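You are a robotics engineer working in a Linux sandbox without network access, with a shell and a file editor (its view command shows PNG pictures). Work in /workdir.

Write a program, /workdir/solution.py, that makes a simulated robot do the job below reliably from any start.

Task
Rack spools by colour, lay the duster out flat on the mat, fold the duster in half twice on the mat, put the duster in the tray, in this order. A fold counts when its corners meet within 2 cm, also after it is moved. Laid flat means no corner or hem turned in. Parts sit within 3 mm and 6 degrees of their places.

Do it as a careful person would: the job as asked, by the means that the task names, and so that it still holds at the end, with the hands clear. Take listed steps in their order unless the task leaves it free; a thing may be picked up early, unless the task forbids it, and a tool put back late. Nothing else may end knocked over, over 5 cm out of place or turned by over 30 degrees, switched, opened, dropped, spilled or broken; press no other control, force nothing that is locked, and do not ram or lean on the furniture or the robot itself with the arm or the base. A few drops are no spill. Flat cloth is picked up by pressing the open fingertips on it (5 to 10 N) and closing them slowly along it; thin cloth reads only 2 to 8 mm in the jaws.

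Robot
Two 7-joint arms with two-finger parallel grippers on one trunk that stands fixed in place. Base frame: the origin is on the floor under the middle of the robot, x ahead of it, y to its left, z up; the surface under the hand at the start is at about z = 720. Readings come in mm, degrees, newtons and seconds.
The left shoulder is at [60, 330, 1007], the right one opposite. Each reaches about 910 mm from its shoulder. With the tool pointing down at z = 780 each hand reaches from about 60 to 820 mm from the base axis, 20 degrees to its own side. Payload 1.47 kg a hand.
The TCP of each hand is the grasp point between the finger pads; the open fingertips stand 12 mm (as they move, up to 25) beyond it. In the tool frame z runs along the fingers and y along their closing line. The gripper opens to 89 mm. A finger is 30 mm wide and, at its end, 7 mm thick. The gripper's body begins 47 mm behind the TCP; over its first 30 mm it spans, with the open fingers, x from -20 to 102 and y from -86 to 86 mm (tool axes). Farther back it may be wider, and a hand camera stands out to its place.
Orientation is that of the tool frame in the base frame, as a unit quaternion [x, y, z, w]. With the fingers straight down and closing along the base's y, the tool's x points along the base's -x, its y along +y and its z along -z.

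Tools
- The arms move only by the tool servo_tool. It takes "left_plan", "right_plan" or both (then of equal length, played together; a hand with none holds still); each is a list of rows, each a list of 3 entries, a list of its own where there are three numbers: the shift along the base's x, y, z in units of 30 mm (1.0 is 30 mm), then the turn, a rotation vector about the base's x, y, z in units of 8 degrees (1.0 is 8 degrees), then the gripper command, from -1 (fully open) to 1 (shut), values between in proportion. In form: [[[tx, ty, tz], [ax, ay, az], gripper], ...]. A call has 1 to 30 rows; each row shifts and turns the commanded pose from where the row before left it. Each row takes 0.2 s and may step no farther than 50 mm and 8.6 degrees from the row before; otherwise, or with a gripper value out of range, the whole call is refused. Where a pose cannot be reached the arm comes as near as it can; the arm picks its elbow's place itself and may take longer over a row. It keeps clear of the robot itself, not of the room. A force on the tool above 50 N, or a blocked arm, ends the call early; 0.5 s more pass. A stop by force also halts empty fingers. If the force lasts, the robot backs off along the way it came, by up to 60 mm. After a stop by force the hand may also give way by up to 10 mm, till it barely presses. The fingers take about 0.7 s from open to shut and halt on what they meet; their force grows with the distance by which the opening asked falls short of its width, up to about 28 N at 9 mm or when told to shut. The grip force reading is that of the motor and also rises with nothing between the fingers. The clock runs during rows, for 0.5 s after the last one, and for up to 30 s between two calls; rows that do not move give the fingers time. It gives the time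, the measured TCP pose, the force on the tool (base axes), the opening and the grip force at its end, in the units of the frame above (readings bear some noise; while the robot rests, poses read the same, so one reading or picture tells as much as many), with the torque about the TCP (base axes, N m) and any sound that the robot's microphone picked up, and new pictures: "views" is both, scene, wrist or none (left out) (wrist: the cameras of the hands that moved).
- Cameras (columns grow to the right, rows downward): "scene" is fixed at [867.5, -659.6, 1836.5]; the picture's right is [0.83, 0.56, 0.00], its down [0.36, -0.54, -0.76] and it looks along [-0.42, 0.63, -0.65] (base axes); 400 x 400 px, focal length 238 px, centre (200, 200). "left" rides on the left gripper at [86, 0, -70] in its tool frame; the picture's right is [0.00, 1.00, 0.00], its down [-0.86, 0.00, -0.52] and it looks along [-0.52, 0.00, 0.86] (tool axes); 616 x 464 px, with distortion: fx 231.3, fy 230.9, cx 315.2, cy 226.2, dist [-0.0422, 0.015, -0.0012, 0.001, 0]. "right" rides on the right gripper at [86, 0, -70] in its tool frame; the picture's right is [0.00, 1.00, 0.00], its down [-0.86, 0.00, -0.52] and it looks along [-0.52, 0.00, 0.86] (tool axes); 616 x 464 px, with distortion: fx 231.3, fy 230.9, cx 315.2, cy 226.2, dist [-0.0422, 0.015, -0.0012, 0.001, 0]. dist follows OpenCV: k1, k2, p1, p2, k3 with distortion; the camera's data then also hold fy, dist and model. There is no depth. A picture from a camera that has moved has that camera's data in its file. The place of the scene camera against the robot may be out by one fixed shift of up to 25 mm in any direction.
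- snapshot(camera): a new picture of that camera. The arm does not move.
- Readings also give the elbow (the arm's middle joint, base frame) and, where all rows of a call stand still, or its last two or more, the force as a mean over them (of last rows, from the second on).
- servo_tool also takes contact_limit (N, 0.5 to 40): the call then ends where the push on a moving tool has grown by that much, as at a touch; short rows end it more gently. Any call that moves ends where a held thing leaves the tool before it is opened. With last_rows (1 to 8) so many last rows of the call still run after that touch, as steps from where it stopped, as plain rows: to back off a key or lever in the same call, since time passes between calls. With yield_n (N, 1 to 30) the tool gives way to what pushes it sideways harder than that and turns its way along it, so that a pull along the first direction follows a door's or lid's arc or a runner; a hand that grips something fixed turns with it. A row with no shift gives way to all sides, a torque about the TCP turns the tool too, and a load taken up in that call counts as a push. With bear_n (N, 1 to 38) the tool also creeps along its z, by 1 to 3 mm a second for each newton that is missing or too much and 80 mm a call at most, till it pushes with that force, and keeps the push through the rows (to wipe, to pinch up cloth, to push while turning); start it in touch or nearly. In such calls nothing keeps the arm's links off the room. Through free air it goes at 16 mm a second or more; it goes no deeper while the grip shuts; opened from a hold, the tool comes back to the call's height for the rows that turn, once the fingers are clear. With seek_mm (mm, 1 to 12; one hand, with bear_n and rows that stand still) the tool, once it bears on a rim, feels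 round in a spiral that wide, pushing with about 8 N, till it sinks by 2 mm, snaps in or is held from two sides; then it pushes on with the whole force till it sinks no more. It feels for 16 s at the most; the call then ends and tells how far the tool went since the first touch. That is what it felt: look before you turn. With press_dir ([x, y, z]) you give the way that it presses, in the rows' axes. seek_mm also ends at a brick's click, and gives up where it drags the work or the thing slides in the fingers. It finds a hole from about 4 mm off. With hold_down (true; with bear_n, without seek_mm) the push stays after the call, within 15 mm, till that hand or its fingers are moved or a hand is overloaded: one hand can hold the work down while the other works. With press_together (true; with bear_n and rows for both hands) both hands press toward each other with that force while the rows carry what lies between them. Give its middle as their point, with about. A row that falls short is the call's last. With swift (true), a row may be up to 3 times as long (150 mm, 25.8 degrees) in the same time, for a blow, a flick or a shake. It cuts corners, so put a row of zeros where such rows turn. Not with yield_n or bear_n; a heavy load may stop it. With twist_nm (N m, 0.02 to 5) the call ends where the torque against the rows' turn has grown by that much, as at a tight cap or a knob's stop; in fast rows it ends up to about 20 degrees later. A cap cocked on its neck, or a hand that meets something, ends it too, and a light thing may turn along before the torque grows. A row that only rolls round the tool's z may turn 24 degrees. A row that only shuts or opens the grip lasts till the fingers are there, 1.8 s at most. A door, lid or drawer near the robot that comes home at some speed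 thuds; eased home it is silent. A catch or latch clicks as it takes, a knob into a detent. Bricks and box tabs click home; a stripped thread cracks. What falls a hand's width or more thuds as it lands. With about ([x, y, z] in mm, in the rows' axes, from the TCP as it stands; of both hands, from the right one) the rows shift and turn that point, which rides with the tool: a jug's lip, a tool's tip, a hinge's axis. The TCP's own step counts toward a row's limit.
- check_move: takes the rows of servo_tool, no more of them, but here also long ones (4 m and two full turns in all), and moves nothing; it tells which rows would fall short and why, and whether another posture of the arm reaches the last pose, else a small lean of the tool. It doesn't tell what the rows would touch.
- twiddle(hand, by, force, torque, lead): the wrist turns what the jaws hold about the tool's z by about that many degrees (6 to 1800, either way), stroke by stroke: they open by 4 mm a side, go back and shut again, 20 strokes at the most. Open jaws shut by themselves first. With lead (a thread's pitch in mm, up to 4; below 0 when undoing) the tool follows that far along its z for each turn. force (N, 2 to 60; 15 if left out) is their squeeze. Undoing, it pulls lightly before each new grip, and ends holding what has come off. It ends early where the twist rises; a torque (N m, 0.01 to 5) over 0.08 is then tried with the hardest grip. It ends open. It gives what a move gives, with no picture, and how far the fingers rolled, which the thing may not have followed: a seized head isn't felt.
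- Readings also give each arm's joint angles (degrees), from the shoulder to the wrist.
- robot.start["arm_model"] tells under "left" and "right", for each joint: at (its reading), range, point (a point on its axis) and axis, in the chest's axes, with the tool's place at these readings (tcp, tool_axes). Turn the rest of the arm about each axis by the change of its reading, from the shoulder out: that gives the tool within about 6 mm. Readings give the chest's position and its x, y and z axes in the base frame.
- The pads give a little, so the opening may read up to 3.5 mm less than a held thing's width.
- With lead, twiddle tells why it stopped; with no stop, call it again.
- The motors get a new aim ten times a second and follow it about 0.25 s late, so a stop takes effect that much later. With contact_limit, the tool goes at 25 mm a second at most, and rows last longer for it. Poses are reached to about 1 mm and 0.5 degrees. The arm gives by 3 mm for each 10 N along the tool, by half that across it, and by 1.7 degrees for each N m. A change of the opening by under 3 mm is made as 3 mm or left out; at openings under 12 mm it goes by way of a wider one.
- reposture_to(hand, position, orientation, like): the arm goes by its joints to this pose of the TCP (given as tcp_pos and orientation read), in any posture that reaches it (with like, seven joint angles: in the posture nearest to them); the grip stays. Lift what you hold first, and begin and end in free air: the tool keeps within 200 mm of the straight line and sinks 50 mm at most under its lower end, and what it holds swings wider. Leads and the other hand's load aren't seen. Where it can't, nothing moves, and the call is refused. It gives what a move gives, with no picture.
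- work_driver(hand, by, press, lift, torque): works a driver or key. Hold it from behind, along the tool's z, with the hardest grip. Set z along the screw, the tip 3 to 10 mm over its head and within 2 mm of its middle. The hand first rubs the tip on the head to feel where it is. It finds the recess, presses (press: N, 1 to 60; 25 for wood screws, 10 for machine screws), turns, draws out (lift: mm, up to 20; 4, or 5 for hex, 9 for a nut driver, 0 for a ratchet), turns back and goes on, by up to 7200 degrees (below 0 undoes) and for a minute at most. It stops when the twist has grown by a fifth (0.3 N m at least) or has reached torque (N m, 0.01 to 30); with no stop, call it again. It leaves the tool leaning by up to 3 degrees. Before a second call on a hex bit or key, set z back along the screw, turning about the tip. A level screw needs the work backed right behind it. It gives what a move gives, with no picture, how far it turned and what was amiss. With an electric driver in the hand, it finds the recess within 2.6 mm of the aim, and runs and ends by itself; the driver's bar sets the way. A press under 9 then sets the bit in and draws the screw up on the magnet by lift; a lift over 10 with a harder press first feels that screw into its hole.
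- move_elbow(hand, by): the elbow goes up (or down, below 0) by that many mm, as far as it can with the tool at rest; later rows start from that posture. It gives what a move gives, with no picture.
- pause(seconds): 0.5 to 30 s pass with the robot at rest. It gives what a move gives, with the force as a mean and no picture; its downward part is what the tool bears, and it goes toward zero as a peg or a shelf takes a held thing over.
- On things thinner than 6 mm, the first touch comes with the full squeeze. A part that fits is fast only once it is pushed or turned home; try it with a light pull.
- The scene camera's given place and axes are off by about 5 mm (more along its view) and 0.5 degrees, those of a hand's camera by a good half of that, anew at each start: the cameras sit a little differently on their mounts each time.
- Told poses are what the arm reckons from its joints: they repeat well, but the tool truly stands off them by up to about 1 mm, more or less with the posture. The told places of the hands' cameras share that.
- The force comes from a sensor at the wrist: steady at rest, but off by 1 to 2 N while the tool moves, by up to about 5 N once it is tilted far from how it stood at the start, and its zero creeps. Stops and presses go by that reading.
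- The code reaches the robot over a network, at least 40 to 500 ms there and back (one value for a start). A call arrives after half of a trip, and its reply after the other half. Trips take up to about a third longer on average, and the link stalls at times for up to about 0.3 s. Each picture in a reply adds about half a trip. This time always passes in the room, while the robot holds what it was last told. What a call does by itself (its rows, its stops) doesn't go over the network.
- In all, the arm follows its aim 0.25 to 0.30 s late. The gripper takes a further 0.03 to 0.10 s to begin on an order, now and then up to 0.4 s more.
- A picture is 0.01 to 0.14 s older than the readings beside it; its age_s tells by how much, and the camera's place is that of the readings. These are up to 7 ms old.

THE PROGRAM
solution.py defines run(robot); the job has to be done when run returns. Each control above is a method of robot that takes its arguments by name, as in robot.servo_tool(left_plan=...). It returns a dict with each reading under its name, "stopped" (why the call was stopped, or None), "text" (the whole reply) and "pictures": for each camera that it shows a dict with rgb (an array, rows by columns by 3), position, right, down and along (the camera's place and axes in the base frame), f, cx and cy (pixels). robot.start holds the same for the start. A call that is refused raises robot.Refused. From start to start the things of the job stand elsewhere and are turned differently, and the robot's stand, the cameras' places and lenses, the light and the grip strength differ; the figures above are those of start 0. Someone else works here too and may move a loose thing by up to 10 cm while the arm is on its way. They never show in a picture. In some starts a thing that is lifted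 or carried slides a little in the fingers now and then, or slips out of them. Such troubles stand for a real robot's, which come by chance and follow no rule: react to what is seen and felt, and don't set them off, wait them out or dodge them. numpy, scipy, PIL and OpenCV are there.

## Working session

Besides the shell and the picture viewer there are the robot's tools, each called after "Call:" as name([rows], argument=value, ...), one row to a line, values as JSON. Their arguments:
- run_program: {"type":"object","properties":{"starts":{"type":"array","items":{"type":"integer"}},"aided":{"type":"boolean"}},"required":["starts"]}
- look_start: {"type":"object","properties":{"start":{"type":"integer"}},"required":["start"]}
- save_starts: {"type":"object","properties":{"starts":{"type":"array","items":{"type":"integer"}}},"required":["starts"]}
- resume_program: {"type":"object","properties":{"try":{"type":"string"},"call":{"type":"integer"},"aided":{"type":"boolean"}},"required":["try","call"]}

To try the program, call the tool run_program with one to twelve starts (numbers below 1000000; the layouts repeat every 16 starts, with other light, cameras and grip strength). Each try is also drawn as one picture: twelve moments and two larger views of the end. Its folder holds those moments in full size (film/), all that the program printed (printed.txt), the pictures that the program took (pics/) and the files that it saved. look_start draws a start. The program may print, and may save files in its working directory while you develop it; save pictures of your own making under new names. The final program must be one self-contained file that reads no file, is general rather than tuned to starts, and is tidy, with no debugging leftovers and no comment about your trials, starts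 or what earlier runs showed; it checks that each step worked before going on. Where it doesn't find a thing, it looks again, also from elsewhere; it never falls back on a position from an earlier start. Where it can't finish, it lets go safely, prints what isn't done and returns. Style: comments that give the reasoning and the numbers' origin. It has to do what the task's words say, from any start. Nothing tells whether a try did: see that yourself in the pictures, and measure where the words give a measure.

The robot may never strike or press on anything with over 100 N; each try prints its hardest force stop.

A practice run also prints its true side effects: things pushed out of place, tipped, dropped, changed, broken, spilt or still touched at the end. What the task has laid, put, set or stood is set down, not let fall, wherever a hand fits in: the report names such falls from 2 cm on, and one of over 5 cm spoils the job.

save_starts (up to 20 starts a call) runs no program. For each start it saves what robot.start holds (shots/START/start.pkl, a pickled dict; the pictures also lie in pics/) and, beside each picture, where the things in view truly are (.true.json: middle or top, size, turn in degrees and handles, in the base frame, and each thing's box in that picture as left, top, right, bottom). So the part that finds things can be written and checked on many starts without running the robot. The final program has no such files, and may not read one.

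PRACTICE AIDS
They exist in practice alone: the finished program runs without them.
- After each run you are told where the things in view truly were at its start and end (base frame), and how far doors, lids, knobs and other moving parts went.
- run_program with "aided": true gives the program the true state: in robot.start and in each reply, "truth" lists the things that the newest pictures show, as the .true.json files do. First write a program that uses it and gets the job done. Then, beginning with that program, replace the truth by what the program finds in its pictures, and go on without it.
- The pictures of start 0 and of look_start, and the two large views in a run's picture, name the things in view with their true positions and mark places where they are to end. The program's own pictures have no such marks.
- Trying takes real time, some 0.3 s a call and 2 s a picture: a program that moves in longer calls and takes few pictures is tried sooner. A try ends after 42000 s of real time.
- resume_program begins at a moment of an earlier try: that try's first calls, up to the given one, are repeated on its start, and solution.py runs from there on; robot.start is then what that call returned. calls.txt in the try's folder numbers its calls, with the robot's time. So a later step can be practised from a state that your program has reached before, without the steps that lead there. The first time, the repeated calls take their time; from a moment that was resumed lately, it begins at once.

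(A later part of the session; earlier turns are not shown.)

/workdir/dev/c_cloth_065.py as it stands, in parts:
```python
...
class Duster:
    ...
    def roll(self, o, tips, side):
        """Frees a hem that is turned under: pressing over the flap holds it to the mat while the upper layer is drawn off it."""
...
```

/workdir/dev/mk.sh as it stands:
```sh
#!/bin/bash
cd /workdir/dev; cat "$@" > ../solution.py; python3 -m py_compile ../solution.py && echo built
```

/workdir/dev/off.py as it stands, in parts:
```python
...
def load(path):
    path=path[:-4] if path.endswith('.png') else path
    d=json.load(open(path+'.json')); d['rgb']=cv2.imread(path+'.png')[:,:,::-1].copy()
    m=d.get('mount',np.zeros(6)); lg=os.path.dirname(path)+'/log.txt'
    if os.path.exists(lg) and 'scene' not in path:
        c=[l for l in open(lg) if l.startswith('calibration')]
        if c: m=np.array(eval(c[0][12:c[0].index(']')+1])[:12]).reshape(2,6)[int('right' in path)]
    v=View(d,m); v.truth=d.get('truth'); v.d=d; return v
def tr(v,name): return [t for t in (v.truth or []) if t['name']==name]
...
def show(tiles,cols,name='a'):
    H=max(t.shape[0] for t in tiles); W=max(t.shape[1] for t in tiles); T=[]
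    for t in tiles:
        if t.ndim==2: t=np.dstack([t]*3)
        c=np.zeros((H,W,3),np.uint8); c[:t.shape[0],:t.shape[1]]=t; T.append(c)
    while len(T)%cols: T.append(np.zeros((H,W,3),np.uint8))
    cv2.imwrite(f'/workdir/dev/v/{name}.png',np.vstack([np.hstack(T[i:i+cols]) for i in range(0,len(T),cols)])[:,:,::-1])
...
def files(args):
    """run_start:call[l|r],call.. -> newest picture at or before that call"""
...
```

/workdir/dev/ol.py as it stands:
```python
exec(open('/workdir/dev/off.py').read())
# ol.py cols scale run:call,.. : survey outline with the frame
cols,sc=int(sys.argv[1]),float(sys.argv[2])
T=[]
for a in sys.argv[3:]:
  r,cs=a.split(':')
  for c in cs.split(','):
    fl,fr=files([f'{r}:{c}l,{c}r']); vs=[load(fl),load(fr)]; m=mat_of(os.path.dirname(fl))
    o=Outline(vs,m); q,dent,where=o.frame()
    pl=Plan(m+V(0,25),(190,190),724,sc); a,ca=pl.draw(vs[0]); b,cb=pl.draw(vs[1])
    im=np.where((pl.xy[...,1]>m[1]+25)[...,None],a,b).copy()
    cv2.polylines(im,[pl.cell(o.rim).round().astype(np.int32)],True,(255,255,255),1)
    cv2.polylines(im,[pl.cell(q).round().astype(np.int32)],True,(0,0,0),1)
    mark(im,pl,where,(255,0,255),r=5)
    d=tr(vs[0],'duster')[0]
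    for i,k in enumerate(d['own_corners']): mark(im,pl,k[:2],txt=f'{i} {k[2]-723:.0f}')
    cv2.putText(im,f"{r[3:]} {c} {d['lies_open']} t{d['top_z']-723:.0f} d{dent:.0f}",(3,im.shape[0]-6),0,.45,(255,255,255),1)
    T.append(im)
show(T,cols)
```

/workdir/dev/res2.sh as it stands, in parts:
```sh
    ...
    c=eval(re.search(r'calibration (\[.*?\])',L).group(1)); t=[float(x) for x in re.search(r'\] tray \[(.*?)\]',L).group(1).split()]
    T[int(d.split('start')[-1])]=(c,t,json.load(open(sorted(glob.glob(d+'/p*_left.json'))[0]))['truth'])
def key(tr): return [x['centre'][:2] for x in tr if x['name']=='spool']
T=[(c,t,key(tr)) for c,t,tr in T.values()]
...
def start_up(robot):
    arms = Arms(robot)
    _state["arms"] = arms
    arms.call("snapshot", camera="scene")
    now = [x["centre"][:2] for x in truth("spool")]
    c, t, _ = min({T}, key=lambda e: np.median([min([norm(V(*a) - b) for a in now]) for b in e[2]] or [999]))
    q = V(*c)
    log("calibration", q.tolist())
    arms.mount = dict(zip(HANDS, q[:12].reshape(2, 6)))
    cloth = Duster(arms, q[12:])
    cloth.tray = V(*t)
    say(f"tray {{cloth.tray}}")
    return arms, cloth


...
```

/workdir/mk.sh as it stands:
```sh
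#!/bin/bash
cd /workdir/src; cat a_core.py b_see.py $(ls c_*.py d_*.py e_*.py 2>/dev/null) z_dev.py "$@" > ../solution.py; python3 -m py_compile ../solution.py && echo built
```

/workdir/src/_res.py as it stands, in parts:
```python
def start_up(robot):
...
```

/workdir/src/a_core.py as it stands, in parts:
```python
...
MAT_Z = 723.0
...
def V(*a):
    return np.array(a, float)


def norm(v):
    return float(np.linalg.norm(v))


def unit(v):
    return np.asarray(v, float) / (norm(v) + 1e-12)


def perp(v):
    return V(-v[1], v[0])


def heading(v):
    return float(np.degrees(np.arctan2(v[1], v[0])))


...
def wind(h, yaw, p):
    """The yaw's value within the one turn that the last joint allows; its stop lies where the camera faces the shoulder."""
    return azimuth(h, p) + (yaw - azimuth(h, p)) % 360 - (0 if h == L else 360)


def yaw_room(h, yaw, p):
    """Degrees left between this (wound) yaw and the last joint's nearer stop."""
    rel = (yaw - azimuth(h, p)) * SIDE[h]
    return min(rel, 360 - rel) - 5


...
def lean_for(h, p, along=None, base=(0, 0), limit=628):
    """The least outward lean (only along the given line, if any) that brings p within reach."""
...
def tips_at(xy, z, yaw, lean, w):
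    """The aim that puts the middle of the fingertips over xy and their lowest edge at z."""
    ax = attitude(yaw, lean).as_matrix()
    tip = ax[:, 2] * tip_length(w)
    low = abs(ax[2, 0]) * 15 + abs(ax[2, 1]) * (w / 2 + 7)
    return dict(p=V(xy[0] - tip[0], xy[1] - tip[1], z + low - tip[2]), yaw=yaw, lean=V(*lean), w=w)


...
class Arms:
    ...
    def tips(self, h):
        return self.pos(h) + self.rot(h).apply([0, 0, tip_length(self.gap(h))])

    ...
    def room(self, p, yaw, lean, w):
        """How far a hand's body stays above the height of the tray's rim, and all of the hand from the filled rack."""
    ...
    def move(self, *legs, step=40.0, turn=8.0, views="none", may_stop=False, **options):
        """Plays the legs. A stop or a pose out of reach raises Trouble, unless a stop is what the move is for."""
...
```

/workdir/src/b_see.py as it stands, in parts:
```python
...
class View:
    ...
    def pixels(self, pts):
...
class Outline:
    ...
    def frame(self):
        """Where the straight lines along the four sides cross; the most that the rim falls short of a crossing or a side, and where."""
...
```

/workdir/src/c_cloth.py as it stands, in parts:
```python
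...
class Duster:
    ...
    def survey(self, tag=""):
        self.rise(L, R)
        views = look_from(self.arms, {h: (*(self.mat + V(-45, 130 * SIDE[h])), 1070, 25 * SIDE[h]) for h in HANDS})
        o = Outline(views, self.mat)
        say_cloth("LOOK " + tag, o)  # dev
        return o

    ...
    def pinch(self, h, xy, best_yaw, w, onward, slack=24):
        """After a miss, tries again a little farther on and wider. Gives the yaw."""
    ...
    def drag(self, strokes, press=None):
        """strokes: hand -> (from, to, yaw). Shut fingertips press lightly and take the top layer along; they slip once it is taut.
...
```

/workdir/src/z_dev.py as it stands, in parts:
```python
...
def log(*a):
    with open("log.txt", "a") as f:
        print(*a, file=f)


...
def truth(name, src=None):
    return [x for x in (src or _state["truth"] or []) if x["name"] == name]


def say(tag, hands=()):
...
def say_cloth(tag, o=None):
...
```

```bash
mkdir -p /workdir/dev/x; cd /workdir; cat > dev/x/u1.py <<'E'


def look(cloth, tag):
    o = cloth.survey(tag)
    q, dent, where = o.frame()
    say(f"* {tag} dent {dent:.0f}")
    return o, q


def run(robot):
    arms, cloth = start_up(robot)
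    arms.rack = [V(cloth.mat[0] + dx, cloth.mat[1] - 230, 790) for dx in (-150, 160)]
    o, q = look(cloth, "before")
    inward = unit(q[3] - q[1])
    tip = o.rim[np.argmin(np.linalg.norm(o.rim - q[1], axis=1))]
    # M1: roll
    a, b = tip + inward * 14, o.tips()[3] - inward * 14
    cloth.drag({R: (a, a + inward * 45, wind(R, heading(inward) + 90, a)), L: (b, b + inward * 40, wind(L, heading(-inward) + 90, b))})
    o, q = look(cloth, "rolled")
    # M2: lift and look
    tip = o.rim[np.argmin(np.linalg.norm(o.rim - q[1], axis=1))]
    yaw = cloth.pinch(R, tip + inward * 36, heading(perp(inward)), 48, inward * 4)
    xy = arms.tips(R)[:2]
    arms.move({R: {}, "rows": 2}, views="wrist"); say_cloth("pinched")
    for lean, h, run in ((0, 20, 0), (0, 40, 0), (35, 35, 0), (35, 25, 5), (35, 20, 15), (35, 15, 25), (35, 10, 35), (35, 3, 45)):
        p = xy + inward * run
        arms.move({R: tips_at(p, MAT_Z + h, yaw, lean_for(R, V(*p, 760), base=-inward * lean), 0), "step": 9}, {R: {}, "rows": 2}, views="wrist"); say_cloth(f"l{lean} h{h}"); say("", [R])
    arms.move({R: dict(w=30, d=V(0, 0, 4)), "rows": 3}, {R: dict(d=V(*inward * 20, 60)), "step": 15}, may_stop=True)
    look(cloth, "trailed")
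E
dev/res2.sh 090 dev/x/u1.py
```

```text
built
```

Call:
resume_program(try="090_start50", call=195, aided=true)

```text
start 50: the program crashed; ended at 471 s after 5 calls; force stops 0; side effects: none; picture: runs/091_start50/film.png
truly, at the start (base frame, mm): spool middle [562.0, -565.0, 746.0], turned 124.0 degrees; spool middle [540.0, -404.0, 746.0], turned 77.0 degrees; spool middle [751.0, -514.0, 746.0], turned 25.0 degrees; spool middle [634.0, -402.0, 746.0], turned 117.0 degrees; spool middle [551.0, -484.0, 746.0], turned 31.0 degrees; spool middle [758.0, -404.0, 746.0], turned -158.0 degrees; duster middle [507.0, 302.0, 739.0], its own corners [[547.0, 394.0, 721.0], [494.0, 308.0, 721.0], [549.0, 285.0, 727.0], [549.0, 359.0, 721.0]], 28% lying open; mat top [650.0, -75.0, 723.0], turned -90.0 degrees; duster tray top [780.0, 250.0, 724.0], turned -90.0 degrees; spool rack middle [655.0, -305.0, 749.0], turned -90.0 degrees; tray middle [780.0, 250.0, 731.0], turned -90.0 degrees
truly, at the end (base frame, mm): spool middle [499.0, -305.0, 764.0], turned 124.0 degrees; spool middle [562.0, -305.0, 764.0], turned 105.0 degrees; spool middle [624.0, -304.0, 764.0], turned 25.0 degrees; spool middle [685.0, -305.0, 764.0], turned 118.0 degrees; spool middle [748.0, -305.0, 764.0], turned 61.0 degrees; spool middle [809.0, -304.0, 764.0], turned -158.0 degrees; duster middle [671.0, -70.0, 724.0], its own corners [[550.0, -229.0, 724.0], [519.0, 67.0, 724.0], [795.0, 86.0, 729.0], [802.0, -191.0, 724.0]], 100% lying open; mat top [650.0, -75.0, 723.0], turned -90.0 degrees; duster tray top [780.0, 250.0, 724.0], turned -90.0 degrees; spool rack middle [655.0, -305.0, 749.0], turned -90.0 degrees; tray middle [780.0, 250.0,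 731.0], turned -90.0 degrees
Traceback (most recent call last):
  File "solution.py", line 1569, in run
    cloth.drag({R: (a, a + inward * 45, wind(R, heading(inward) + 90, a)), L: (b, b + inward * 40, wind(L, heading(-inward) + 90, b))})
    ~~~~~~~~~~^^^^^^^^^^^^^^^^^^^^^^^^^^^^^^^^^^^^^^^^^^^^^^^^^^^^^^^^^^^^^^^^^^^^^^^^^^^^^^^^^^^^^^^^^^^^^^^^^^^^^^^^^^^^^^^^^^^^^^^^^
  File "solution.py", line 679, in drag
    arms.move({h: aim(h, 2) for h in strokes}, step=5, contact_limit=12, may_stop=True)
    ~~~~~~~~~^^^^^^^^^^^^^^^^^^^^^^^^^^^^^^^^^^^^^^^^^^^^^^^^^^^^^^^^^^^^^^^^^^^^^^^^^^
  File "solution.py", line 193, in move
    rows = self.rows(legs, step, turn)
  File "solution.py", line 185, in rows
    raise Trouble("a hand has no room for its move")
<run_path>.Trouble: a hand has no room for its move
```

```bash
cd /workdir; cat runs/091_start50/log.txt | tail -8; sed -i 's/wind(R, heading(inward) + 90, a)), L/wind(R, heading(inward) + 90, a) if 0 else wind(R, 180, a)), L/' dev/x/u1.py; python3 - <<'E'
exec(open('/workdir/dev/off.py').read())
class A(Arms):
    def __init__(s): s.rack=[V(650+dx,-75-230,790) for dx in (-150,160)]
a=A()
for yaw in range(-360,0,30):
    xy=V(795,-192); lean=lean_for(R,V(*xy,750),limit=632)
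    print(yaw, round(yaw_room(R,wind(R,yaw,xy),xy)), lean.round(), round(a.room(**tips_at(xy,MAT_Z,yaw,lean,0))))
E
```

```text
calibration [-1.36, 0.9, -4.58, 0.2, -0.13, -0.35, -0.62, -1.0, 4.06, 0.19, 0.2, -0.27, 600.16, 75.58, 0.04, 179.61]
[2 t=464] tray [731.2 399.8   0. ]
[3 t=466] LOOK before area 71.6 open 1.0 top 729 [[550,-229,724],[519,67,724],[795,86,729],[802,-191,724]]
[3 t=466] * before dent 10
   ~ room 5 right 22 7 [800.0, -171.0, 809.0, -131.0, 12.0, 2.0, 0.0]
   ~ room 6 right 7 -1 [800.0, -171.0, 754.0, -131.0, 12.0, 2.0, 0.0]
-360 6 [10.  2.] 26
-330 14 [10.  2.] 13
-300 44 [10.  2.] -1
-270 74 [10.  2.] 0
-240 104 [10.  2.] 9
-210 134 [10.  2.] 23
-180 164 [10.  2.] 26
-150 156 [10.  2.] 23
-120 126 [10.  2.] 36
-90 96 [10.  2.] 45
-60 66 [10.  2.] 36
-30 36 [10.  2.] 23
```

```bash
cd /workdir; for s in 44 45 50 52; do python3 -c "
import json,glob
d=json.load(open(sorted(glob.glob('runs/090_start$s/p*_left.json'))[0])); print(d['f'],d['cx'],d['cy'])
f=sorted(glob.glob('runs/090_start$s/p*_scene.json'))
d=json.load(open(f[0])); print('  ',d['position'],d['f'])"; done
```

```text
231.3 315.2 226.2
   [576.6, -1701.4, 1955.0] 458.4
231.3 315.2 226.2
   [-410.7, -1776.1, 1747.8] 384.8
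231.3 315.2 226.2
   [978.6, -779.9, 1848.5] 241.8
231.3 315.2 226.2
   [830.8, -636.5, 1854.1] 238.5
```

```bash
cd /workdir; python3 - <<'E'
s=open('dev/res2.sh').read()
s=s.replace("""(c,t,json.load(open(sorted(glob.glob(d+'/p*_left.json'))[0]))['truth'])""","""(c,t,json.load(open(sorted(glob.glob(d+'/p*_scene.json'))[0]))['position']) if glob.glob(d+'/p*_scene.json') else (c,t,[0,0,0])""")
s=s.replace("def key(tr): return [x['centre'][:2] for x in tr if x['name']=='spool']","def key(tr): return tr")
s=s.replace("""    now = [x["centre"][:2] for x in truth("spool")]\n""","""    now = V(*arms.pictures["scene"]["position"])\n""")
s=s.replace("np.median([min([norm(V(*a) - b) for a in now]) for b in e[2]] or [999])","norm(now - e[2])")
s=s.replace("""    say(f"tray {{cloth.tray}}")""","""    say(f"tray {{cloth.tray}}")\n    arms.rack = [V(cloth.mat[0] + dx, cloth.mat[1] - 230, 790) for dx in (-150, 160)]""")
open('dev/res2.sh','w').write(s)
E
sed -i 's/wind(R, heading(inward) + 90, a) if 0 else wind(R, 180, a)), L/wind(R, heading(inward) + 90, a)), L/' dev/x/u1.py; dev/res2.sh 090 dev/x/u1.py
```

```text
built
```

Call:
resume_program(try="090_start50", call=195, aided=true)

```text
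start 50: the program crashed; ended at 511 s after 26 calls; force stops 0; side effects: none; picture: runs/092_start50/film.png
truly, at the start (base frame, mm): spool middle [562.0, -565.0, 746.0], turned 124.0 degrees; spool middle [540.0, -404.0, 746.0], turned 77.0 degrees; spool middle [751.0, -514.0, 746.0], turned 25.0 degrees; spool middle [634.0, -402.0, 746.0], turned 117.0 degrees; spool middle [551.0, -484.0, 746.0], turned 31.0 degrees; spool middle [758.0, -404.0, 746.0], turned -158.0 degrees; duster middle [507.0, 302.0, 739.0], its own corners [[547.0, 394.0, 721.0], [494.0, 308.0, 721.0], [549.0, 285.0, 727.0], [549.0, 359.0, 721.0]], 28% lying open; mat top [650.0, -75.0, 723.0], turned -90.0 degrees; duster tray top [780.0, 250.0, 724.0], turned -90.0 degrees; spool rack middle [655.0, -305.0, 749.0], turned -90.0 degrees; tray middle [780.0, 250.0, 731.0], turned -90.0 degrees
truly, at the end (base frame, mm): spool middle [499.0, -305.0, 764.0], turned 124.0 degrees; spool middle [562.0, -305.0, 764.0], turned 105.0 degrees; spool middle [624.0, -304.0, 764.0], turned 25.0 degrees; spool middle [685.0, -305.0, 764.0], turned 118.0 degrees; spool middle [748.0, -305.0, 764.0], turned 61.0 degrees; spool middle [809.0, -304.0, 764.0], turned -158.0 degrees; duster middle [657.0, -56.0, 725.0], its own corners [[544.0, -219.0, 724.0], [509.0, 70.0, 724.0], [783.0, 95.0, 733.0], [736.0, -138.0, 724.0]], 86% lying open; mat top [650.0, -75.0, 723.0], turned -90.0 degrees; duster tray top [780.0, 250.0, 724.0], turned -90.0 degrees; spool rack middle [655.0, -305.0, 749.0], turned -90.0 degrees; tray middle [780.0, 250.0, 731.0], turned -90.0 degrees
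Traceback (most recent call last):
  File "solution.py", line 1581, in run
    look(cloth, "trailed")
    ~~~~^^^^^^^^^^^^^^^^^^
  File "solution.py", line 1556, in look
    o = cloth.survey(tag)
  File "solution.py", line 572, in survey
    self.rise(L, R)
    ~~~~~~~~~^^^^^^
  File "solution.py", line 569, in rise
    arms.move({h: dict(z=835, lean=lean_for(h, V(*arms.pos(h)[:2], 835), base=arms.yaw_lean(h)[1], limit=638)) for h in low})
    ~~~~~~~~~^^^^^^^^^^^^^^^^^^^^^^^^^^^^^^^^^^^^^^^^^^^^^^^^^^^^^^^^^^^^^^^^^^^^^^^^^^^^^^^^^^^^^^^^^^^^^^^^^^^^^^^^^^^^^^^^
  File "solution.py", line 204, in move
    raise Trouble(reply["stopped"] or "out of reach")
<run_path>.Trouble: out of reach
```

```bash
cd /workdir; cat runs/092_start50/log.txt | cut -c1-200
```

```text
calibration [-1.67, 1.61, 2.59, 0.23, 0.25, 0.02, -2.32, 2.0, 2.11, 0.26, -0.01, 0.13, 649.59, -74.6, -0.15, 180.25]
[2 t=464] tray [779.8 251.1   0. ]
[3 t=466] LOOK before area 79.4 open 1.0 top 729 [[550,-229,724],[519,67,724],[795,86,729],[802,-191,724]]
[3 t=466] * before dent 12
[8 t=475] drag | r [770, -151, 750] y-132 l12,2 F[1.1, -2.5, 4.3] g0.0 | l [504, 83, 749] y48 l0,-0 F[2.2, -1.4, 2.4] g0.0
[10 t=480] LOOK rolled area 79.2 open 0.99 top 734 [[525,-205,724],[493,91,724],[769,111,729],[772,-164,724]]
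[10 t=480] * rolled dent 16
[15 t=494] pinch w48 | r [750, -147, 749] y-132 l2,1 F[1.8, -1.4, 6.5] g1.9
[16 t=495] pinched open 0.94 top 744 [[539,-215,724],[506,71,724],[770,99,739],[771,-165,724]]
[17 t=496] l0 h20 open 0.94 top 754 [[539,-215,724],[506,71,724],[771,99,738],[770,-166,724]]
[17 t=496]  | r [748, -146, 763] y-133 l3,1 F[0.0, -0.7, -0.2] g1.9
[18 t=498] l0 h40 open 0.93 top 780 [[544,-219,724],[508,70,724],[782,96,733],[754,-149,735]]
[18 t=498]  | r [749, -147, 790] y-132 l4,1 F[-0.2, -0.2, -0.2] g1.9
[19 t=500] l35 h35 open 0.93 top 779 [[544,-219,724],[509,70,724],[783,95,733],[762,-161,739]]
[19 t=500]  | r [740, -137, 784] y-132 l26,-23 F[0.8, -0.4, -0.2] g1.9
[20 t=502] l35 h25 open 0.92 top 768 [[544,-219,724],[509,70,724],[783,95,733],[759,-158,728]]
[20 t=502]  | r [736, -133, 773] y-132 l26,-23 F[0.8, -0.7, -0.3] g1.9
[21 t=503] l35 h20 open 0.91 top 764 [[544,-219,724],[509,70,724],[783,95,733],[751,-151,724]]
[21 t=503]  | r [728, -126, 768] y-132 l26,-23 F[0.9, -0.5, -0.3] g1.9
[22 t=505] l35 h15 open 0.9 top 762 [[544,-219,724],[509,70,724],[783,95,733],[750,-149,724]]
[22 t=505]  | r [722, -120, 763] y-132 l26,-23 F[0.7, -0.4, -0.2] g1.9
[23 t=506] l35 h10 open 0.88 top 759 [[544,-219,724],[509,70,724],[783,95,733],[744,-143,724]]
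[23 t=506]  | r [714, -113, 759] y-132 l26,-24 F[1.0, -0.5, 0.2] g1.9
[24 t=507] l35 h3 open 0.87 top 749 [[544,-219,724],[509,70,724],[783,95,733],[735,-138,726]]
[24 t=507]  | r [706, -106, 751] y-132 l26,-23 F[1.0, -0.8, -0.3] g1.9
   ! 26 right hand out of reach, approached as far as the arm can: row 1 (row 1: the arm would meet the other arm; short by 20.0 mm and 0.0 degrees)
```

```bash
cd /workdir; cat dev/crop.py | head -20; cat > dev/wc.py <<'E'
exec(open('/workdir/dev/off.py').read())
# wc.py cols files : raw wrist picture round the fingertips, with true corners
cols=int(sys.argv[1]); T=[]
for f in files(sys.argv[2:]):
    v=load(f); im=v.rgb.copy(); d=tr(v,'duster')
    im=cv2.resize(im[240:440,205:425],None,fx=1.5,fy=1.5,interpolation=cv2.INTER_CUBIC)
    if d:
        for i,c in enumerate(d[0]['own_corners']):
            p=(v.pixels(c)-(205,240))*1.5
            if abs(p).max()<2000: cv2.circle(im,tuple(int(x) for x in p),3,(255,0,0),1)
    cv2.putText(im,os.path.dirname(f).split('start')[-1]+' '+os.path.basename(f)[1:4],(3,15),0,.5,(255,255,255),1)
    T.append(im)
show(T,cols)
E
python3 dev/wc.py 4 092s50:16r,17r,18r,19r,20r,21r,22r,24r
```

```text
import sys,cv2,numpy as np,os
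# crop.py cols x0 y0 x1 y1 scale files   (wrist pictures are turned upright)
cols=int(sys.argv[1]); x0,y0,x1,y1=map(int,sys.argv[2:6]); k=float(sys.argv[6]); T=[]
for f in sys.argv[7:]:
    im=cv2.resize(cv2.imread(f)[y0:y1,x0:x1],None,fx=k,fy=k,interpolation=cv2.INTER_CUBIC)
    if 'scene' not in f: im=im[::-1,::-1].copy()
    cv2.putText(im,os.path.basename(f)[:4],(3,14),0,.45,(0,0,255),1); T.append(im)
while len(T)%cols: T.append(T[0]*0)
cv2.imwrite('/workdir/dev/v/a.png',np.vstack([np.hstack(T[i:i+cols]) for i in range(0,len(T),cols)]))
```

View /workdir/dev/v/a.png

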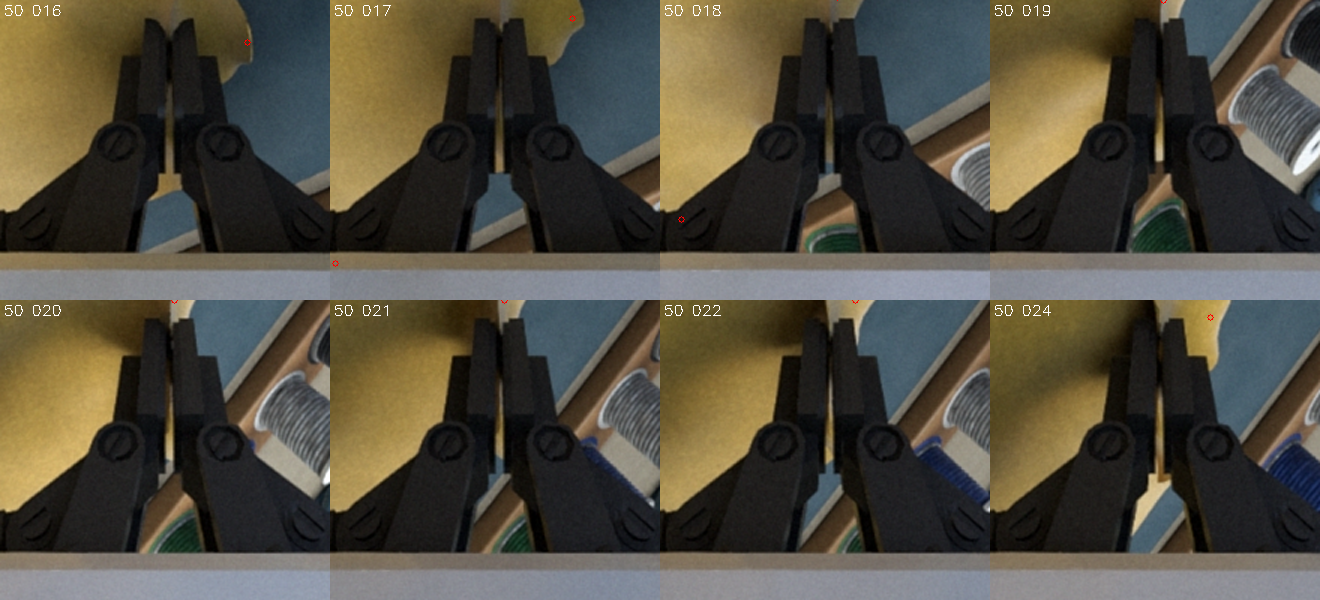

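```bash
cd /workdir; sed -i 's/im\[240:440,205:425\],None,fx=1.5,fy=1.5/im[190:310,255:385],None,fx=2.5,fy=2.5/; s/-(205,240))\*1.5/-(255,190))*2.5/' dev/wc.py; python3 dev/wc.py 4 092s50:16r,17r,18r,19r,20r,21r,22r,24r
```

```text
(no output)
```

View /workdir/dev/v/a.png

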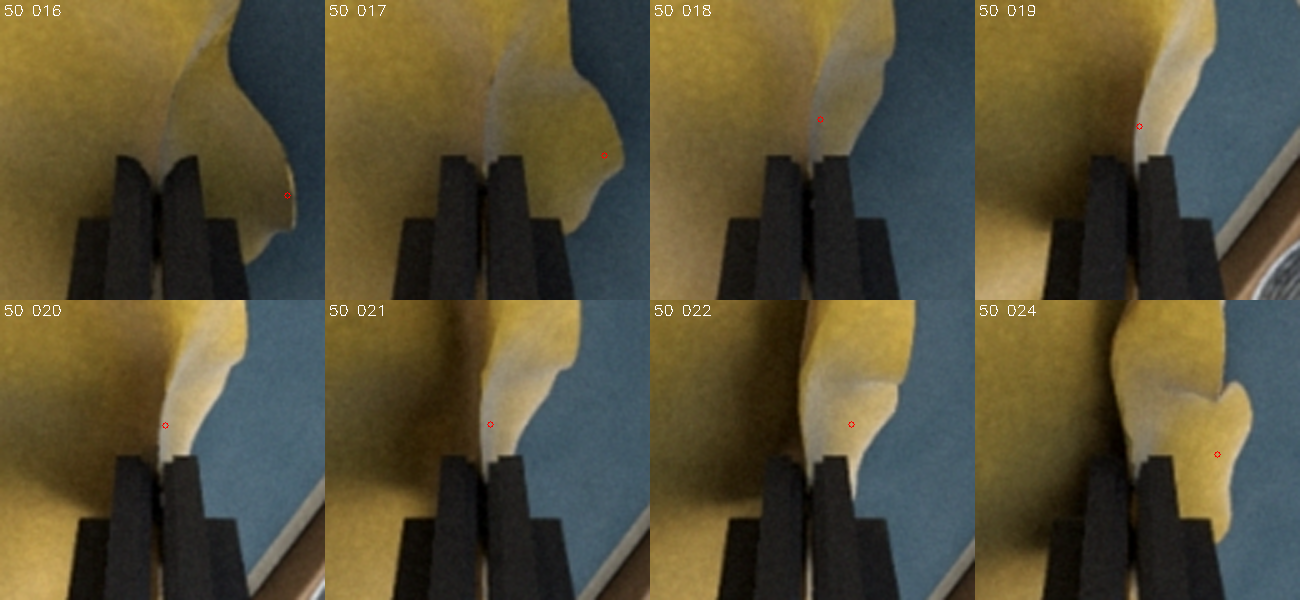

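```bash
cd /workdir; cat > dev/x/u2.py <<'E'


def look(cloth, tag):
    o = cloth.survey(tag)
    q, dent, where = o.frame()
    say(f"* {tag} dent {dent:.0f}")
    return o, q


def run(robot):
    arms, cloth = start_up(robot)
    o, q = look(cloth, "before")
    inward = unit(q[3] - q[1])
    tip = o.rim[np.argmin(np.linalg.norm(o.rim - q[1], axis=1))]
    a = tip + inward * 25
    yaw = wind(R, heading(inward) + 90, a)
    cloth.drag({R: (a, a + inward * 35, yaw)})
    o, q2 = look(cloth, "rolled")
    tips = o.tips()
    say(f"tips {tips.round()}")
    a, b = tips[1] + inward * 10, tips[3] - inward * 10
    cloth.drag({R: (a, q[1] + inward * 6, yaw), L: (b, b + inward * 4, wind(L, heading(-inward) + 90, b))}, {R: -inward * 12, L: inward * 12})
    o, q2 = look(cloth, "stroked")
E
dev/res2.sh 090 dev/x/u2.py
```

```text
built
```

Call:
resume_program(try="090_start50", call=195, aided=true)

```text
start 50: the program ran to its end; ended at 497 s after 19 calls; force stops 0; side effects: none; picture: runs/093_start50/film.png
truly, at the start (base frame, mm): spool middle [562.0, -565.0, 746.0], turned 124.0 degrees; spool middle [540.0, -404.0, 746.0], turned 77.0 degrees; spool middle [751.0, -514.0, 746.0], turned 25.0 degrees; spool middle [634.0, -402.0, 746.0], turned 117.0 degrees; spool middle [551.0, -484.0, 746.0], turned 31.0 degrees; spool middle [758.0, -404.0, 746.0], turned -158.0 degrees; duster middle [507.0, 302.0, 739.0], its own corners [[547.0, 394.0, 721.0], [494.0, 308.0, 721.0], [549.0, 285.0, 727.0], [549.0, 359.0, 721.0]], 28% lying open; mat top [650.0, -75.0, 723.0], turned -90.0 degrees; duster tray top [780.0, 250.0, 724.0], turned -90.0 degrees; spool rack middle [655.0, -305.0, 749.0], turned -90.0 degrees; tray middle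 [780.0, 250.0, 731.0], turned -90.0 degrees
truly, at the end (base frame, mm): spool middle [499.0, -305.0, 764.0], turned 124.0 degrees; spool middle [562.0, -305.0, 764.0], turned 105.0 degrees; spool middle [624.0, -304.0, 764.0], turned 25.0 degrees; spool middle [685.0, -305.0, 764.0], turned 118.0 degrees; spool middle [748.0, -305.0, 764.0], turned 61.0 degrees; spool middle [809.0, -304.0, 764.0], turned -158.0 degrees; duster middle [671.0, -70.0, 724.0], its own corners [[550.0, -229.0, 724.0], [520.0, 67.0, 724.0], [795.0, 86.0, 729.0], [820.0, -208.0, 724.0]], 100% lying open; mat top [650.0, -75.0, 723.0], turned -90.0 degrees; duster tray top [780.0, 250.0, 724.0], turned -90.0 degrees; spool rack middle [655.0, -305.0, 749.0], turned -90.0 degrees; tray middle [780.0, 250.0, 731.0], turned -90.0 degrees
```

```bash
cd /workdir; cat runs/093_start50/log.txt | cut -c1-200; python3 dev/ol.py 3 1.0 093s50:3,10,19
```

```text
calibration [-1.67, 1.61, 2.59, 0.23, 0.25, 0.02, -2.32, 2.0, 2.11, 0.26, -0.01, 0.13, 649.59, -74.6, -0.15, 180.25]
[2 t=464] tray [779.8 251.1   0. ]
[3 t=466] LOOK before area 79.4 open 1.0 top 729 [[550,-229,724],[519,67,724],[795,86,729],[802,-191,724]]
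[3 t=466] * before dent 12
[8 t=474] drag | r [769, -151, 750] y-132 l10,2 F[1.2, -2.1, 3.4] g0.0
[10 t=480] LOOK rolled area 77.0 open 0.96 top 746 [[550,-229,724],[519,67,724],[795,86,729],[795,-182,724]]
[10 t=480] * rolled dent 35
[10 t=480] tips [[ 551. -226.]
 [ 795. -178.]
 [ 796.   85.]
 [ 522.   66.]]
[15 t=489] drag | r [818, -192, 751] y-132 l16,3 F[-1.0, 0.0, 1.5] g0.0 | l [527, 61, 749] y48 l0,-0 F[2.0, -1.0, 3.2] g0.0
[19 t=497] LOOK stroked area 79.9 open 1.0 top 729 [[550,-229,724],[520,67,724],[795,86,729],[820,-208,724]]
[19 t=497] * stroked dent 3
```

```bash
cd /workdir; cat > dev/fo.py <<'E'
import sys,re,glob,numpy as np
# fo.py RUN [starts]: true corners at each fold stage, ordered FL,NL,NR,FR as laid, relative to FR
run=sys.argv[1]
for d in sorted(glob.glob(f'runs/{run}_start*'),key=lambda d:int(d.split('start')[-1])):
    s=d.split('start')[-1]
    if sys.argv[2:] and s not in sys.argv[2:]: continue
    order=None; last=None
    for l in open(d+'/log.txt'):
        m=re.match(r'\[(\d+) t=\d+\] (.*?) (?:area \S+ )?open (\S+) top (\d+) (\[\[.*\]\])',l)
        if 'FLAT' in l and last is not None:
            c=last[1]; u=c[:,:2]-c[:,:2].mean(0)
            order=[int(np.argmax(u@w)) for w in ((1,1),(-1,1),(-1,-1),(1,-1))]
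            c=c[order]; sd=np.linalg.norm((c-np.roll(c,-1,0))[:,:2],axis=1); dg=[np.linalg.norm((c[i]-c[i+2])[:2]) for i in (0,1)]
            a=c[0]-c[1]+c[3]-c[2]
            print(f's{s} @{last[0]} FLAT {order} sides {sd.round()} diag {np.round(dg)} z {c[:,2]-723} top {last[2]-723} turn {np.degrees(np.arctan2(a[1],a[0])):.1f}')
        if 'TROUBLE' in l:
            if order: print('      X',l.split('TROUBLE')[1].split('|')[0])
            order=None
        if order and ('width' in l or 'layers' in l or 'pinch' in l): print('      ',re.sub(r'F\[.*?\]','',l.strip())[:150])
        if m:
            c=np.array(eval(m.group(5))); last=(m.group(1),c,int(m.group(4)))
            if order and m.group(2).startswith(('fold 1','packet','missed')):
                c=c[order]
                if m.group(2).startswith('packet'): print(f'    @{m.group(1)} {m.group(2)[:15]}',f'{np.linalg.norm(c[:,None]-c,axis=2).max():.0f}',str((c-c[3]).tolist()[:3]).replace(' ',''),'top',int(m.group(4))-723, 'at',c[3])
                else: print(f'    @{m.group(1)} {m.group(2)} FL-NL',c[0]-c[1],'FR-NR',c[3]-c[2],'NL',c[1],'NR',c[2])
E
python3 dev/fo.py 090 | grep -v pinch
```

```text
s44 @137 FLAT [0, 1, 2, 3] sides [295. 275. 296. 272.] diag [399. 406.] z [10  1  1  5] top 10 turn -3.8
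    @146 fold 1 FL-NL [11 -2 -2] FR-NR [5 5 0] NL [474 146 726] NR [ 476 -130  724]
       [146 t=384] width 271 depth 152 right 149
    @153 packet 1.06 18 [[-7,4,12],[-10,2,3],[-1,-9,1]] top 20 at [ 481 -125  724]
       [153 t=407] layers [10.  0.] over [2.1 7.9]
    @163 packet released 28 [[-17,15,10],[-13,5,4],[0,-5,1]] top 26 at [678 214 725]
    @174 packet 1.04 28 [[-16,15,12],[-13,5,4],[0,-5,1]] top 18 at [680 214 725]
       [174 t=458] layers [23.  0.] over [7.  8.5]
      X  the corners do not meet 
s44 @694 FLAT [0, 3, 2, 1] sides [276. 297. 271. 297.] diag [406. 401.] z [3 6 1 2] top 9 turn 4.1
    @703 fold 1 FL-NL [ 0  5 -8] FR-NR [ 2  3 -1] NL [472 152 732] NR [ 471 -142  725]
       [703 t=1862] width 292 depth 139 right 137
    @710 packet 1.06 16 [[-4,-1,15],[0,2,1],[1,-4,0]] top 16 at [ 472 -139  724]
       [710 t=1886] layers [0. 0.] over [3.6 3.1]
    @720 packet released 17 [[-6,9,13],[1,9,2],[1,-1,1]] top 27 at [661 224 725]
    @731 packet 1.01 18 [[-6,9,12],[0,7,1],[1,-2,0]] top 16 at [662 224 725]
       [731 t=1939] layers [10.  0.] over [1. 2.]
s45 @144 FLAT [0, 1, 2, 3] sides [298. 278. 288. 276.] diag [404. 403.] z [5 1 6 1] top 6 turn 1.0
    @153 fold 1 FL-NL [3 2 0] FR-NR [11  3 -4] NL [418 245 724] NR [420 -31 731]
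       [153 t=375] width 270 depth 152 right 150
    @160 packet 1.07 14 [[-11,-4,8],[-7,-1,6],[-5,-6,2]] top 16 at [431 -28 726]
       [160 t=397] layers [0. 0.] over [4.5 2.5]
    @170 packet released 7 [[-1,2,6],[1,1,5],[0,-4,2]] top 24 at [618 324 729]
    @181 packet 1.01 7 [[-1,2,6],[2,1,6],[0,-4,2]] top 21 at [619 324 728]
       [181 t=448] layers [4. 0.] over [2.2 0.8]
s46 @260 FLAT [2, 3, 0, 1] sides [292. 275. 293. 275.] diag [403. 400.] z [ 1 15  1  8] top 15 turn -0.8
    @269 fold 1 FL-NL [  4   3 -15] FR-NR [6 5 0] NL [469  91 741] NR [ 471 -182  724]
       [269 t=646] width 275 depth 149 right 150
    @276 packet 1.04 12 [[-8,0,3],[-1,-4,1],[-1,-9,0]] top 15 at [ 478 -177  724]
       [276 t=670] layers [6. 0.] over [1.6 0.8]
    @286 packet released 18 [[-4,9,7],[3,0,1],[2,-6,0]] top 27 at [668 170 725]
    @297 packet 1.02 19 [[-5,11,5],[3,1,1],[3,-5,0]] top 20 at [669 169 725]
       [297 t=721] layers [19.  2.] over [2.8 1.3]
      X  the corners do not meet 
s46 @436 FLAT [0, 1, 2, 3] sides [293. 274. 290. 274.] diag [405. 396.] z [ 4 11  1 16] top 16 turn 0.8
    @445 fold 1 FL-NL [ -1   6 -11] FR-NR [ 18   6 -12] NL [473  91 735] NR [ 472 -178  735]
       [445 t=1068] width 269 depth 151 right 145
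    @452 packet 1.05 34 [[-22,-3,18],[-12,20,5],[-9,-11,18]] top 22 at [ 490 -172  723]
       [452 t=1091] layers [4. 0.] over [1.3 4.3]
    @462 packet released 25 [[-14,7,8],[-4,13,1],[5,-7,0]] top 26 at [665 176 725]
    @473 packet 1.04 26 [[-14,8,9],[-5,13,1],[5,-7,0]] top 22 at [666 176 725]
       [473 t=1144] layers [18.  0.] over [2.  6.1]
      X  the corners do not meet 
s46 @791 FLAT [2, 3, 0, 1] sides [293. 277. 291. 274.] diag [406. 397.] z [ 1  1  1 12] top 12 turn -0.3
    @800 fold 1 FL-NL [10  5  0] FR-NR [  9  14 -17] NL [469  91 730] NR [ 478 -185  740]
       [800 t=2054] width 274 depth 151 right 146
    @807 packet 1.04 27 [[-2,7,2],[1,16,2],[-1,-11,4]] top 24 at [ 483 -177  724]
       [807 t=2077] layers [35.  4.] over [-1.2  3.6]
      X  the corners do not meet 
s47 @139 FLAT [0, 1, 2, 3] sides [296. 277. 292. 273.] diag [401. 404.] z [9 1 1 4] top 9 turn 1.2
    @148 fold 1 FL-NL [8 0 0] FR-NR [6 3 0] NL [369 145 724] NR [ 375 -130  724]
       [148 t=396] width 272 depth 153 right 148
    @155 packet 1.05 16 [[-9,3,10],[-8,7,4],[-2,-7,0]] top 17 at [ 381 -127  724]
       [155 t=420] layers [4. 0.] over [2.2 4. ]
    @165 packet released 23 [[-10,11,15],[-10,7,2],[1,-3,0]] top 35 at [580 216 725]
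    @176 packet 1.03 24 [[-10,12,16],[-10,7,2],[1,-3,1]] top 18 at [580 215 725]
       [176 t=476] layers [15.  0.] over [2.6 4.9]
s48 @185 FLAT [0, 3, 2, 1] sides [275. 294. 272. 283.] diag [392. 403.] z [8 1 1 8] top 8 turn -3.7
    @194 fold 1 FL-NL [  5 -17   1] FR-NR [ 52 -12   0] NL [471 213 723] NR [450 -83 724]
       [194 t=512] width 289 depth 158 right 156
      X  the first fold is askew 
s48 @389 FLAT [2, 3, 0, 1] sides [296. 277. 293. 274.] diag [403. 404.] z [7 2 1 1] top 8 turn -2.4
    @398 fold 1 FL-NL [ 6  4 -1] FR-NR [3 7 0] NL [474 197 725] NR [473 -79 724]
       [398 t=1047] width 270 depth 149 right 146
    @405 packet 1.06 13 [[-6,-8,9],[-4,-4,3],[1,-10,0]] top 20 at [476 -72 724]
       [405 t=1070] layers [0. 0.] over [3.6 1.7]
    @415 packet released 11 [[-4,-1,8],[6,-2,3],[1,-5,0]] top 28 at [654 289 725]
    @426 packet 1.01 12 [[-3,2,8],[6,-2,2],[1,-4,0]] top 22 at [656 288 725]
       [426 t=1118] layers [0. 0.] over [2.3 4.3]
s51 @171 FLAT [0, 1, 2, 3] sides [298. 275. 295. 270.] diag [405. 400.] z [1 1 1 7] top 8 turn 0.7
    @180 fold 1 FL-NL [6 2 0] FR-NR [ 6 13  0] NL [370 143 724] NR [ 372 -130  724]
       [180 t=464] width 271 depth 152 right 149
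    @187 packet 1.08 19 [[-10,-15,6],[-8,-11,5],[-3,-15,0]] top 20 at [ 378 -118  724]
       [187 t=487] layers [0. 0.] over [3.7 6.5]
    @197 packet released 11 [[-8,0,5],[-6,-3,6],[1,-5,0]] top 25 at [555 239 725]
    @208 packet 1.04 11 [[-8,0,5],[-6,-3,6],[1,-5,0]] top 16 at [556 239 725]
       [208 t=538] layers [2. 0.] over [2.8 4.1]
s53 @161 FLAT [0, 1, 2, 3] sides [291. 275. 294. 273.] diag [396. 406.] z [1 1 1 2] top 7 turn -2.9
    @170 fold 1 FL-NL [5 2 0] FR-NR [ 1 -1  0] NL [469 241 724] NR [475 -29 724]
       [170 t=414] width 262 depth 152 right 144
    @177 packet 1.04 32 [[-3,6,9],[3,29,12],[-3,0,0]] top 20 at [476 -30 724]
       [177 t=436] layers [7. 4.] over [-2.2  4.7]
    @187 packet released 28 [[-2,23,12],[1,25,11],[-1,-1,0]] top 25 at [647 328 725]
    @198 packet 1.05 27 [[-2,23,10],[1,25,8],[-2,-1,0]] top 21 at [649 330 725]
       [198 t=485] layers [26.  0.] over [7.8 3.6]
      X  the corners do not meet 
s53 @324 FLAT [0, 3, 2, 1] sides [275. 292. 255. 290.] diag [393. 394.] z [ 1  1 13 22] top 22 turn 4.8
    @333 fold 1 FL-NL [ 9 -4 -1] FR-NR [ 45  -3 -21] NL [466 251 726] NR [482 -35 745]
       [333 t=859] width 283 depth 141 right 138
    @340 packet 1.06 44 [[-20,1,27],[-25,5,23],[-34,-3,28]] top 28 at [527 -38 723]
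       [340 t=882] layers [15.  9.] over [ 0.  10.9]
      X  the corners do not meet 
s53 @522 FLAT [0, 1, 2, 3] sides [298. 276. 285. 271.] diag [401. 399.] z [ 6  1  6 19] top 19 turn -0.7
    @531 fold 1 FL-NL [3 8 3] FR-NR [  9   8 -26] NL [475 238 724] NR [477 -28 749]
       [531 t=1422] width 252 depth 151 right 142
      X  the first fold is askew 
s53 @643 FLAT [0, 1, 2, 3] sides [296. 274. 288. 271.] diag [401. 398.] z [ 5  1  1 19] top 19 turn -0.3
    @652 fold 1 FL-NL [4 8 0] FR-NR [ 22   7 -22] NL [473 237 724] NR [468 -25 745]
       [652 t=1729] width 251 depth 151 right 147
      X  the first fold is askew 
s54 @137 FLAT [0, 1, 2, 3] sides [295. 278. 287. 269.] diag [398. 400.] z [14  1  1 15] top 15 turn 3.3
    @146 fold 1 FL-NL [ 21  -2 -11] FR-NR [ 16   7 -14] NL [420 393 735] NR [421 119 737]
       [146 t=395] width 273 depth 149 right 146
    @153 packet 1.02 31 [[-10,9,28],[-14,0,20],[-14,-7,15]] top 28 at [437 126 723]
       [153 t=419] layers [2. 0.] over [-2.5  1.5]
    @163 packet released 24 [[1,13,20],[-3,6,10],[-2,-2,1]] top 26 at [610 478 725]
    @174 packet 1.02 24 [[1,14,18],[-3,6,10],[-2,-2,1]] top 20 at [612 479 725]
       [174 t=469] layers [11.  0.] over [0.7 2.9]
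s55 @164 FLAT [0, 1, 2, 3] sides [299. 279. 295. 275.] diag [407. 405.] z [1 1 1 3] top 5 turn 6.5
    @173 fold 1 FL-NL [5 4 0] FR-NR [5 6 0] NL [371 193 724] NR [376 -82 724]
       [173 t=469] width 270 depth 153 right 147
    @180 packet 1.08 13 [[-11,-5,3],[-8,3,2],[-1,-8,0]] top 18 at [381 -76 724]
       [180 t=494] layers [0. 0.] over [3.5 6. ]
    @190 packet released 10 [[-8,5,3],[-6,0,1],[-1,-2,1]] top 29 at [545 296 725]
    @201 packet 1.04 11 [[-7,6,4],[-5,0,2],[0,-2,1]] top 13 at [546 296 725]
       [201 t=548] layers [0. 0.] over [2.3 4.5]
```

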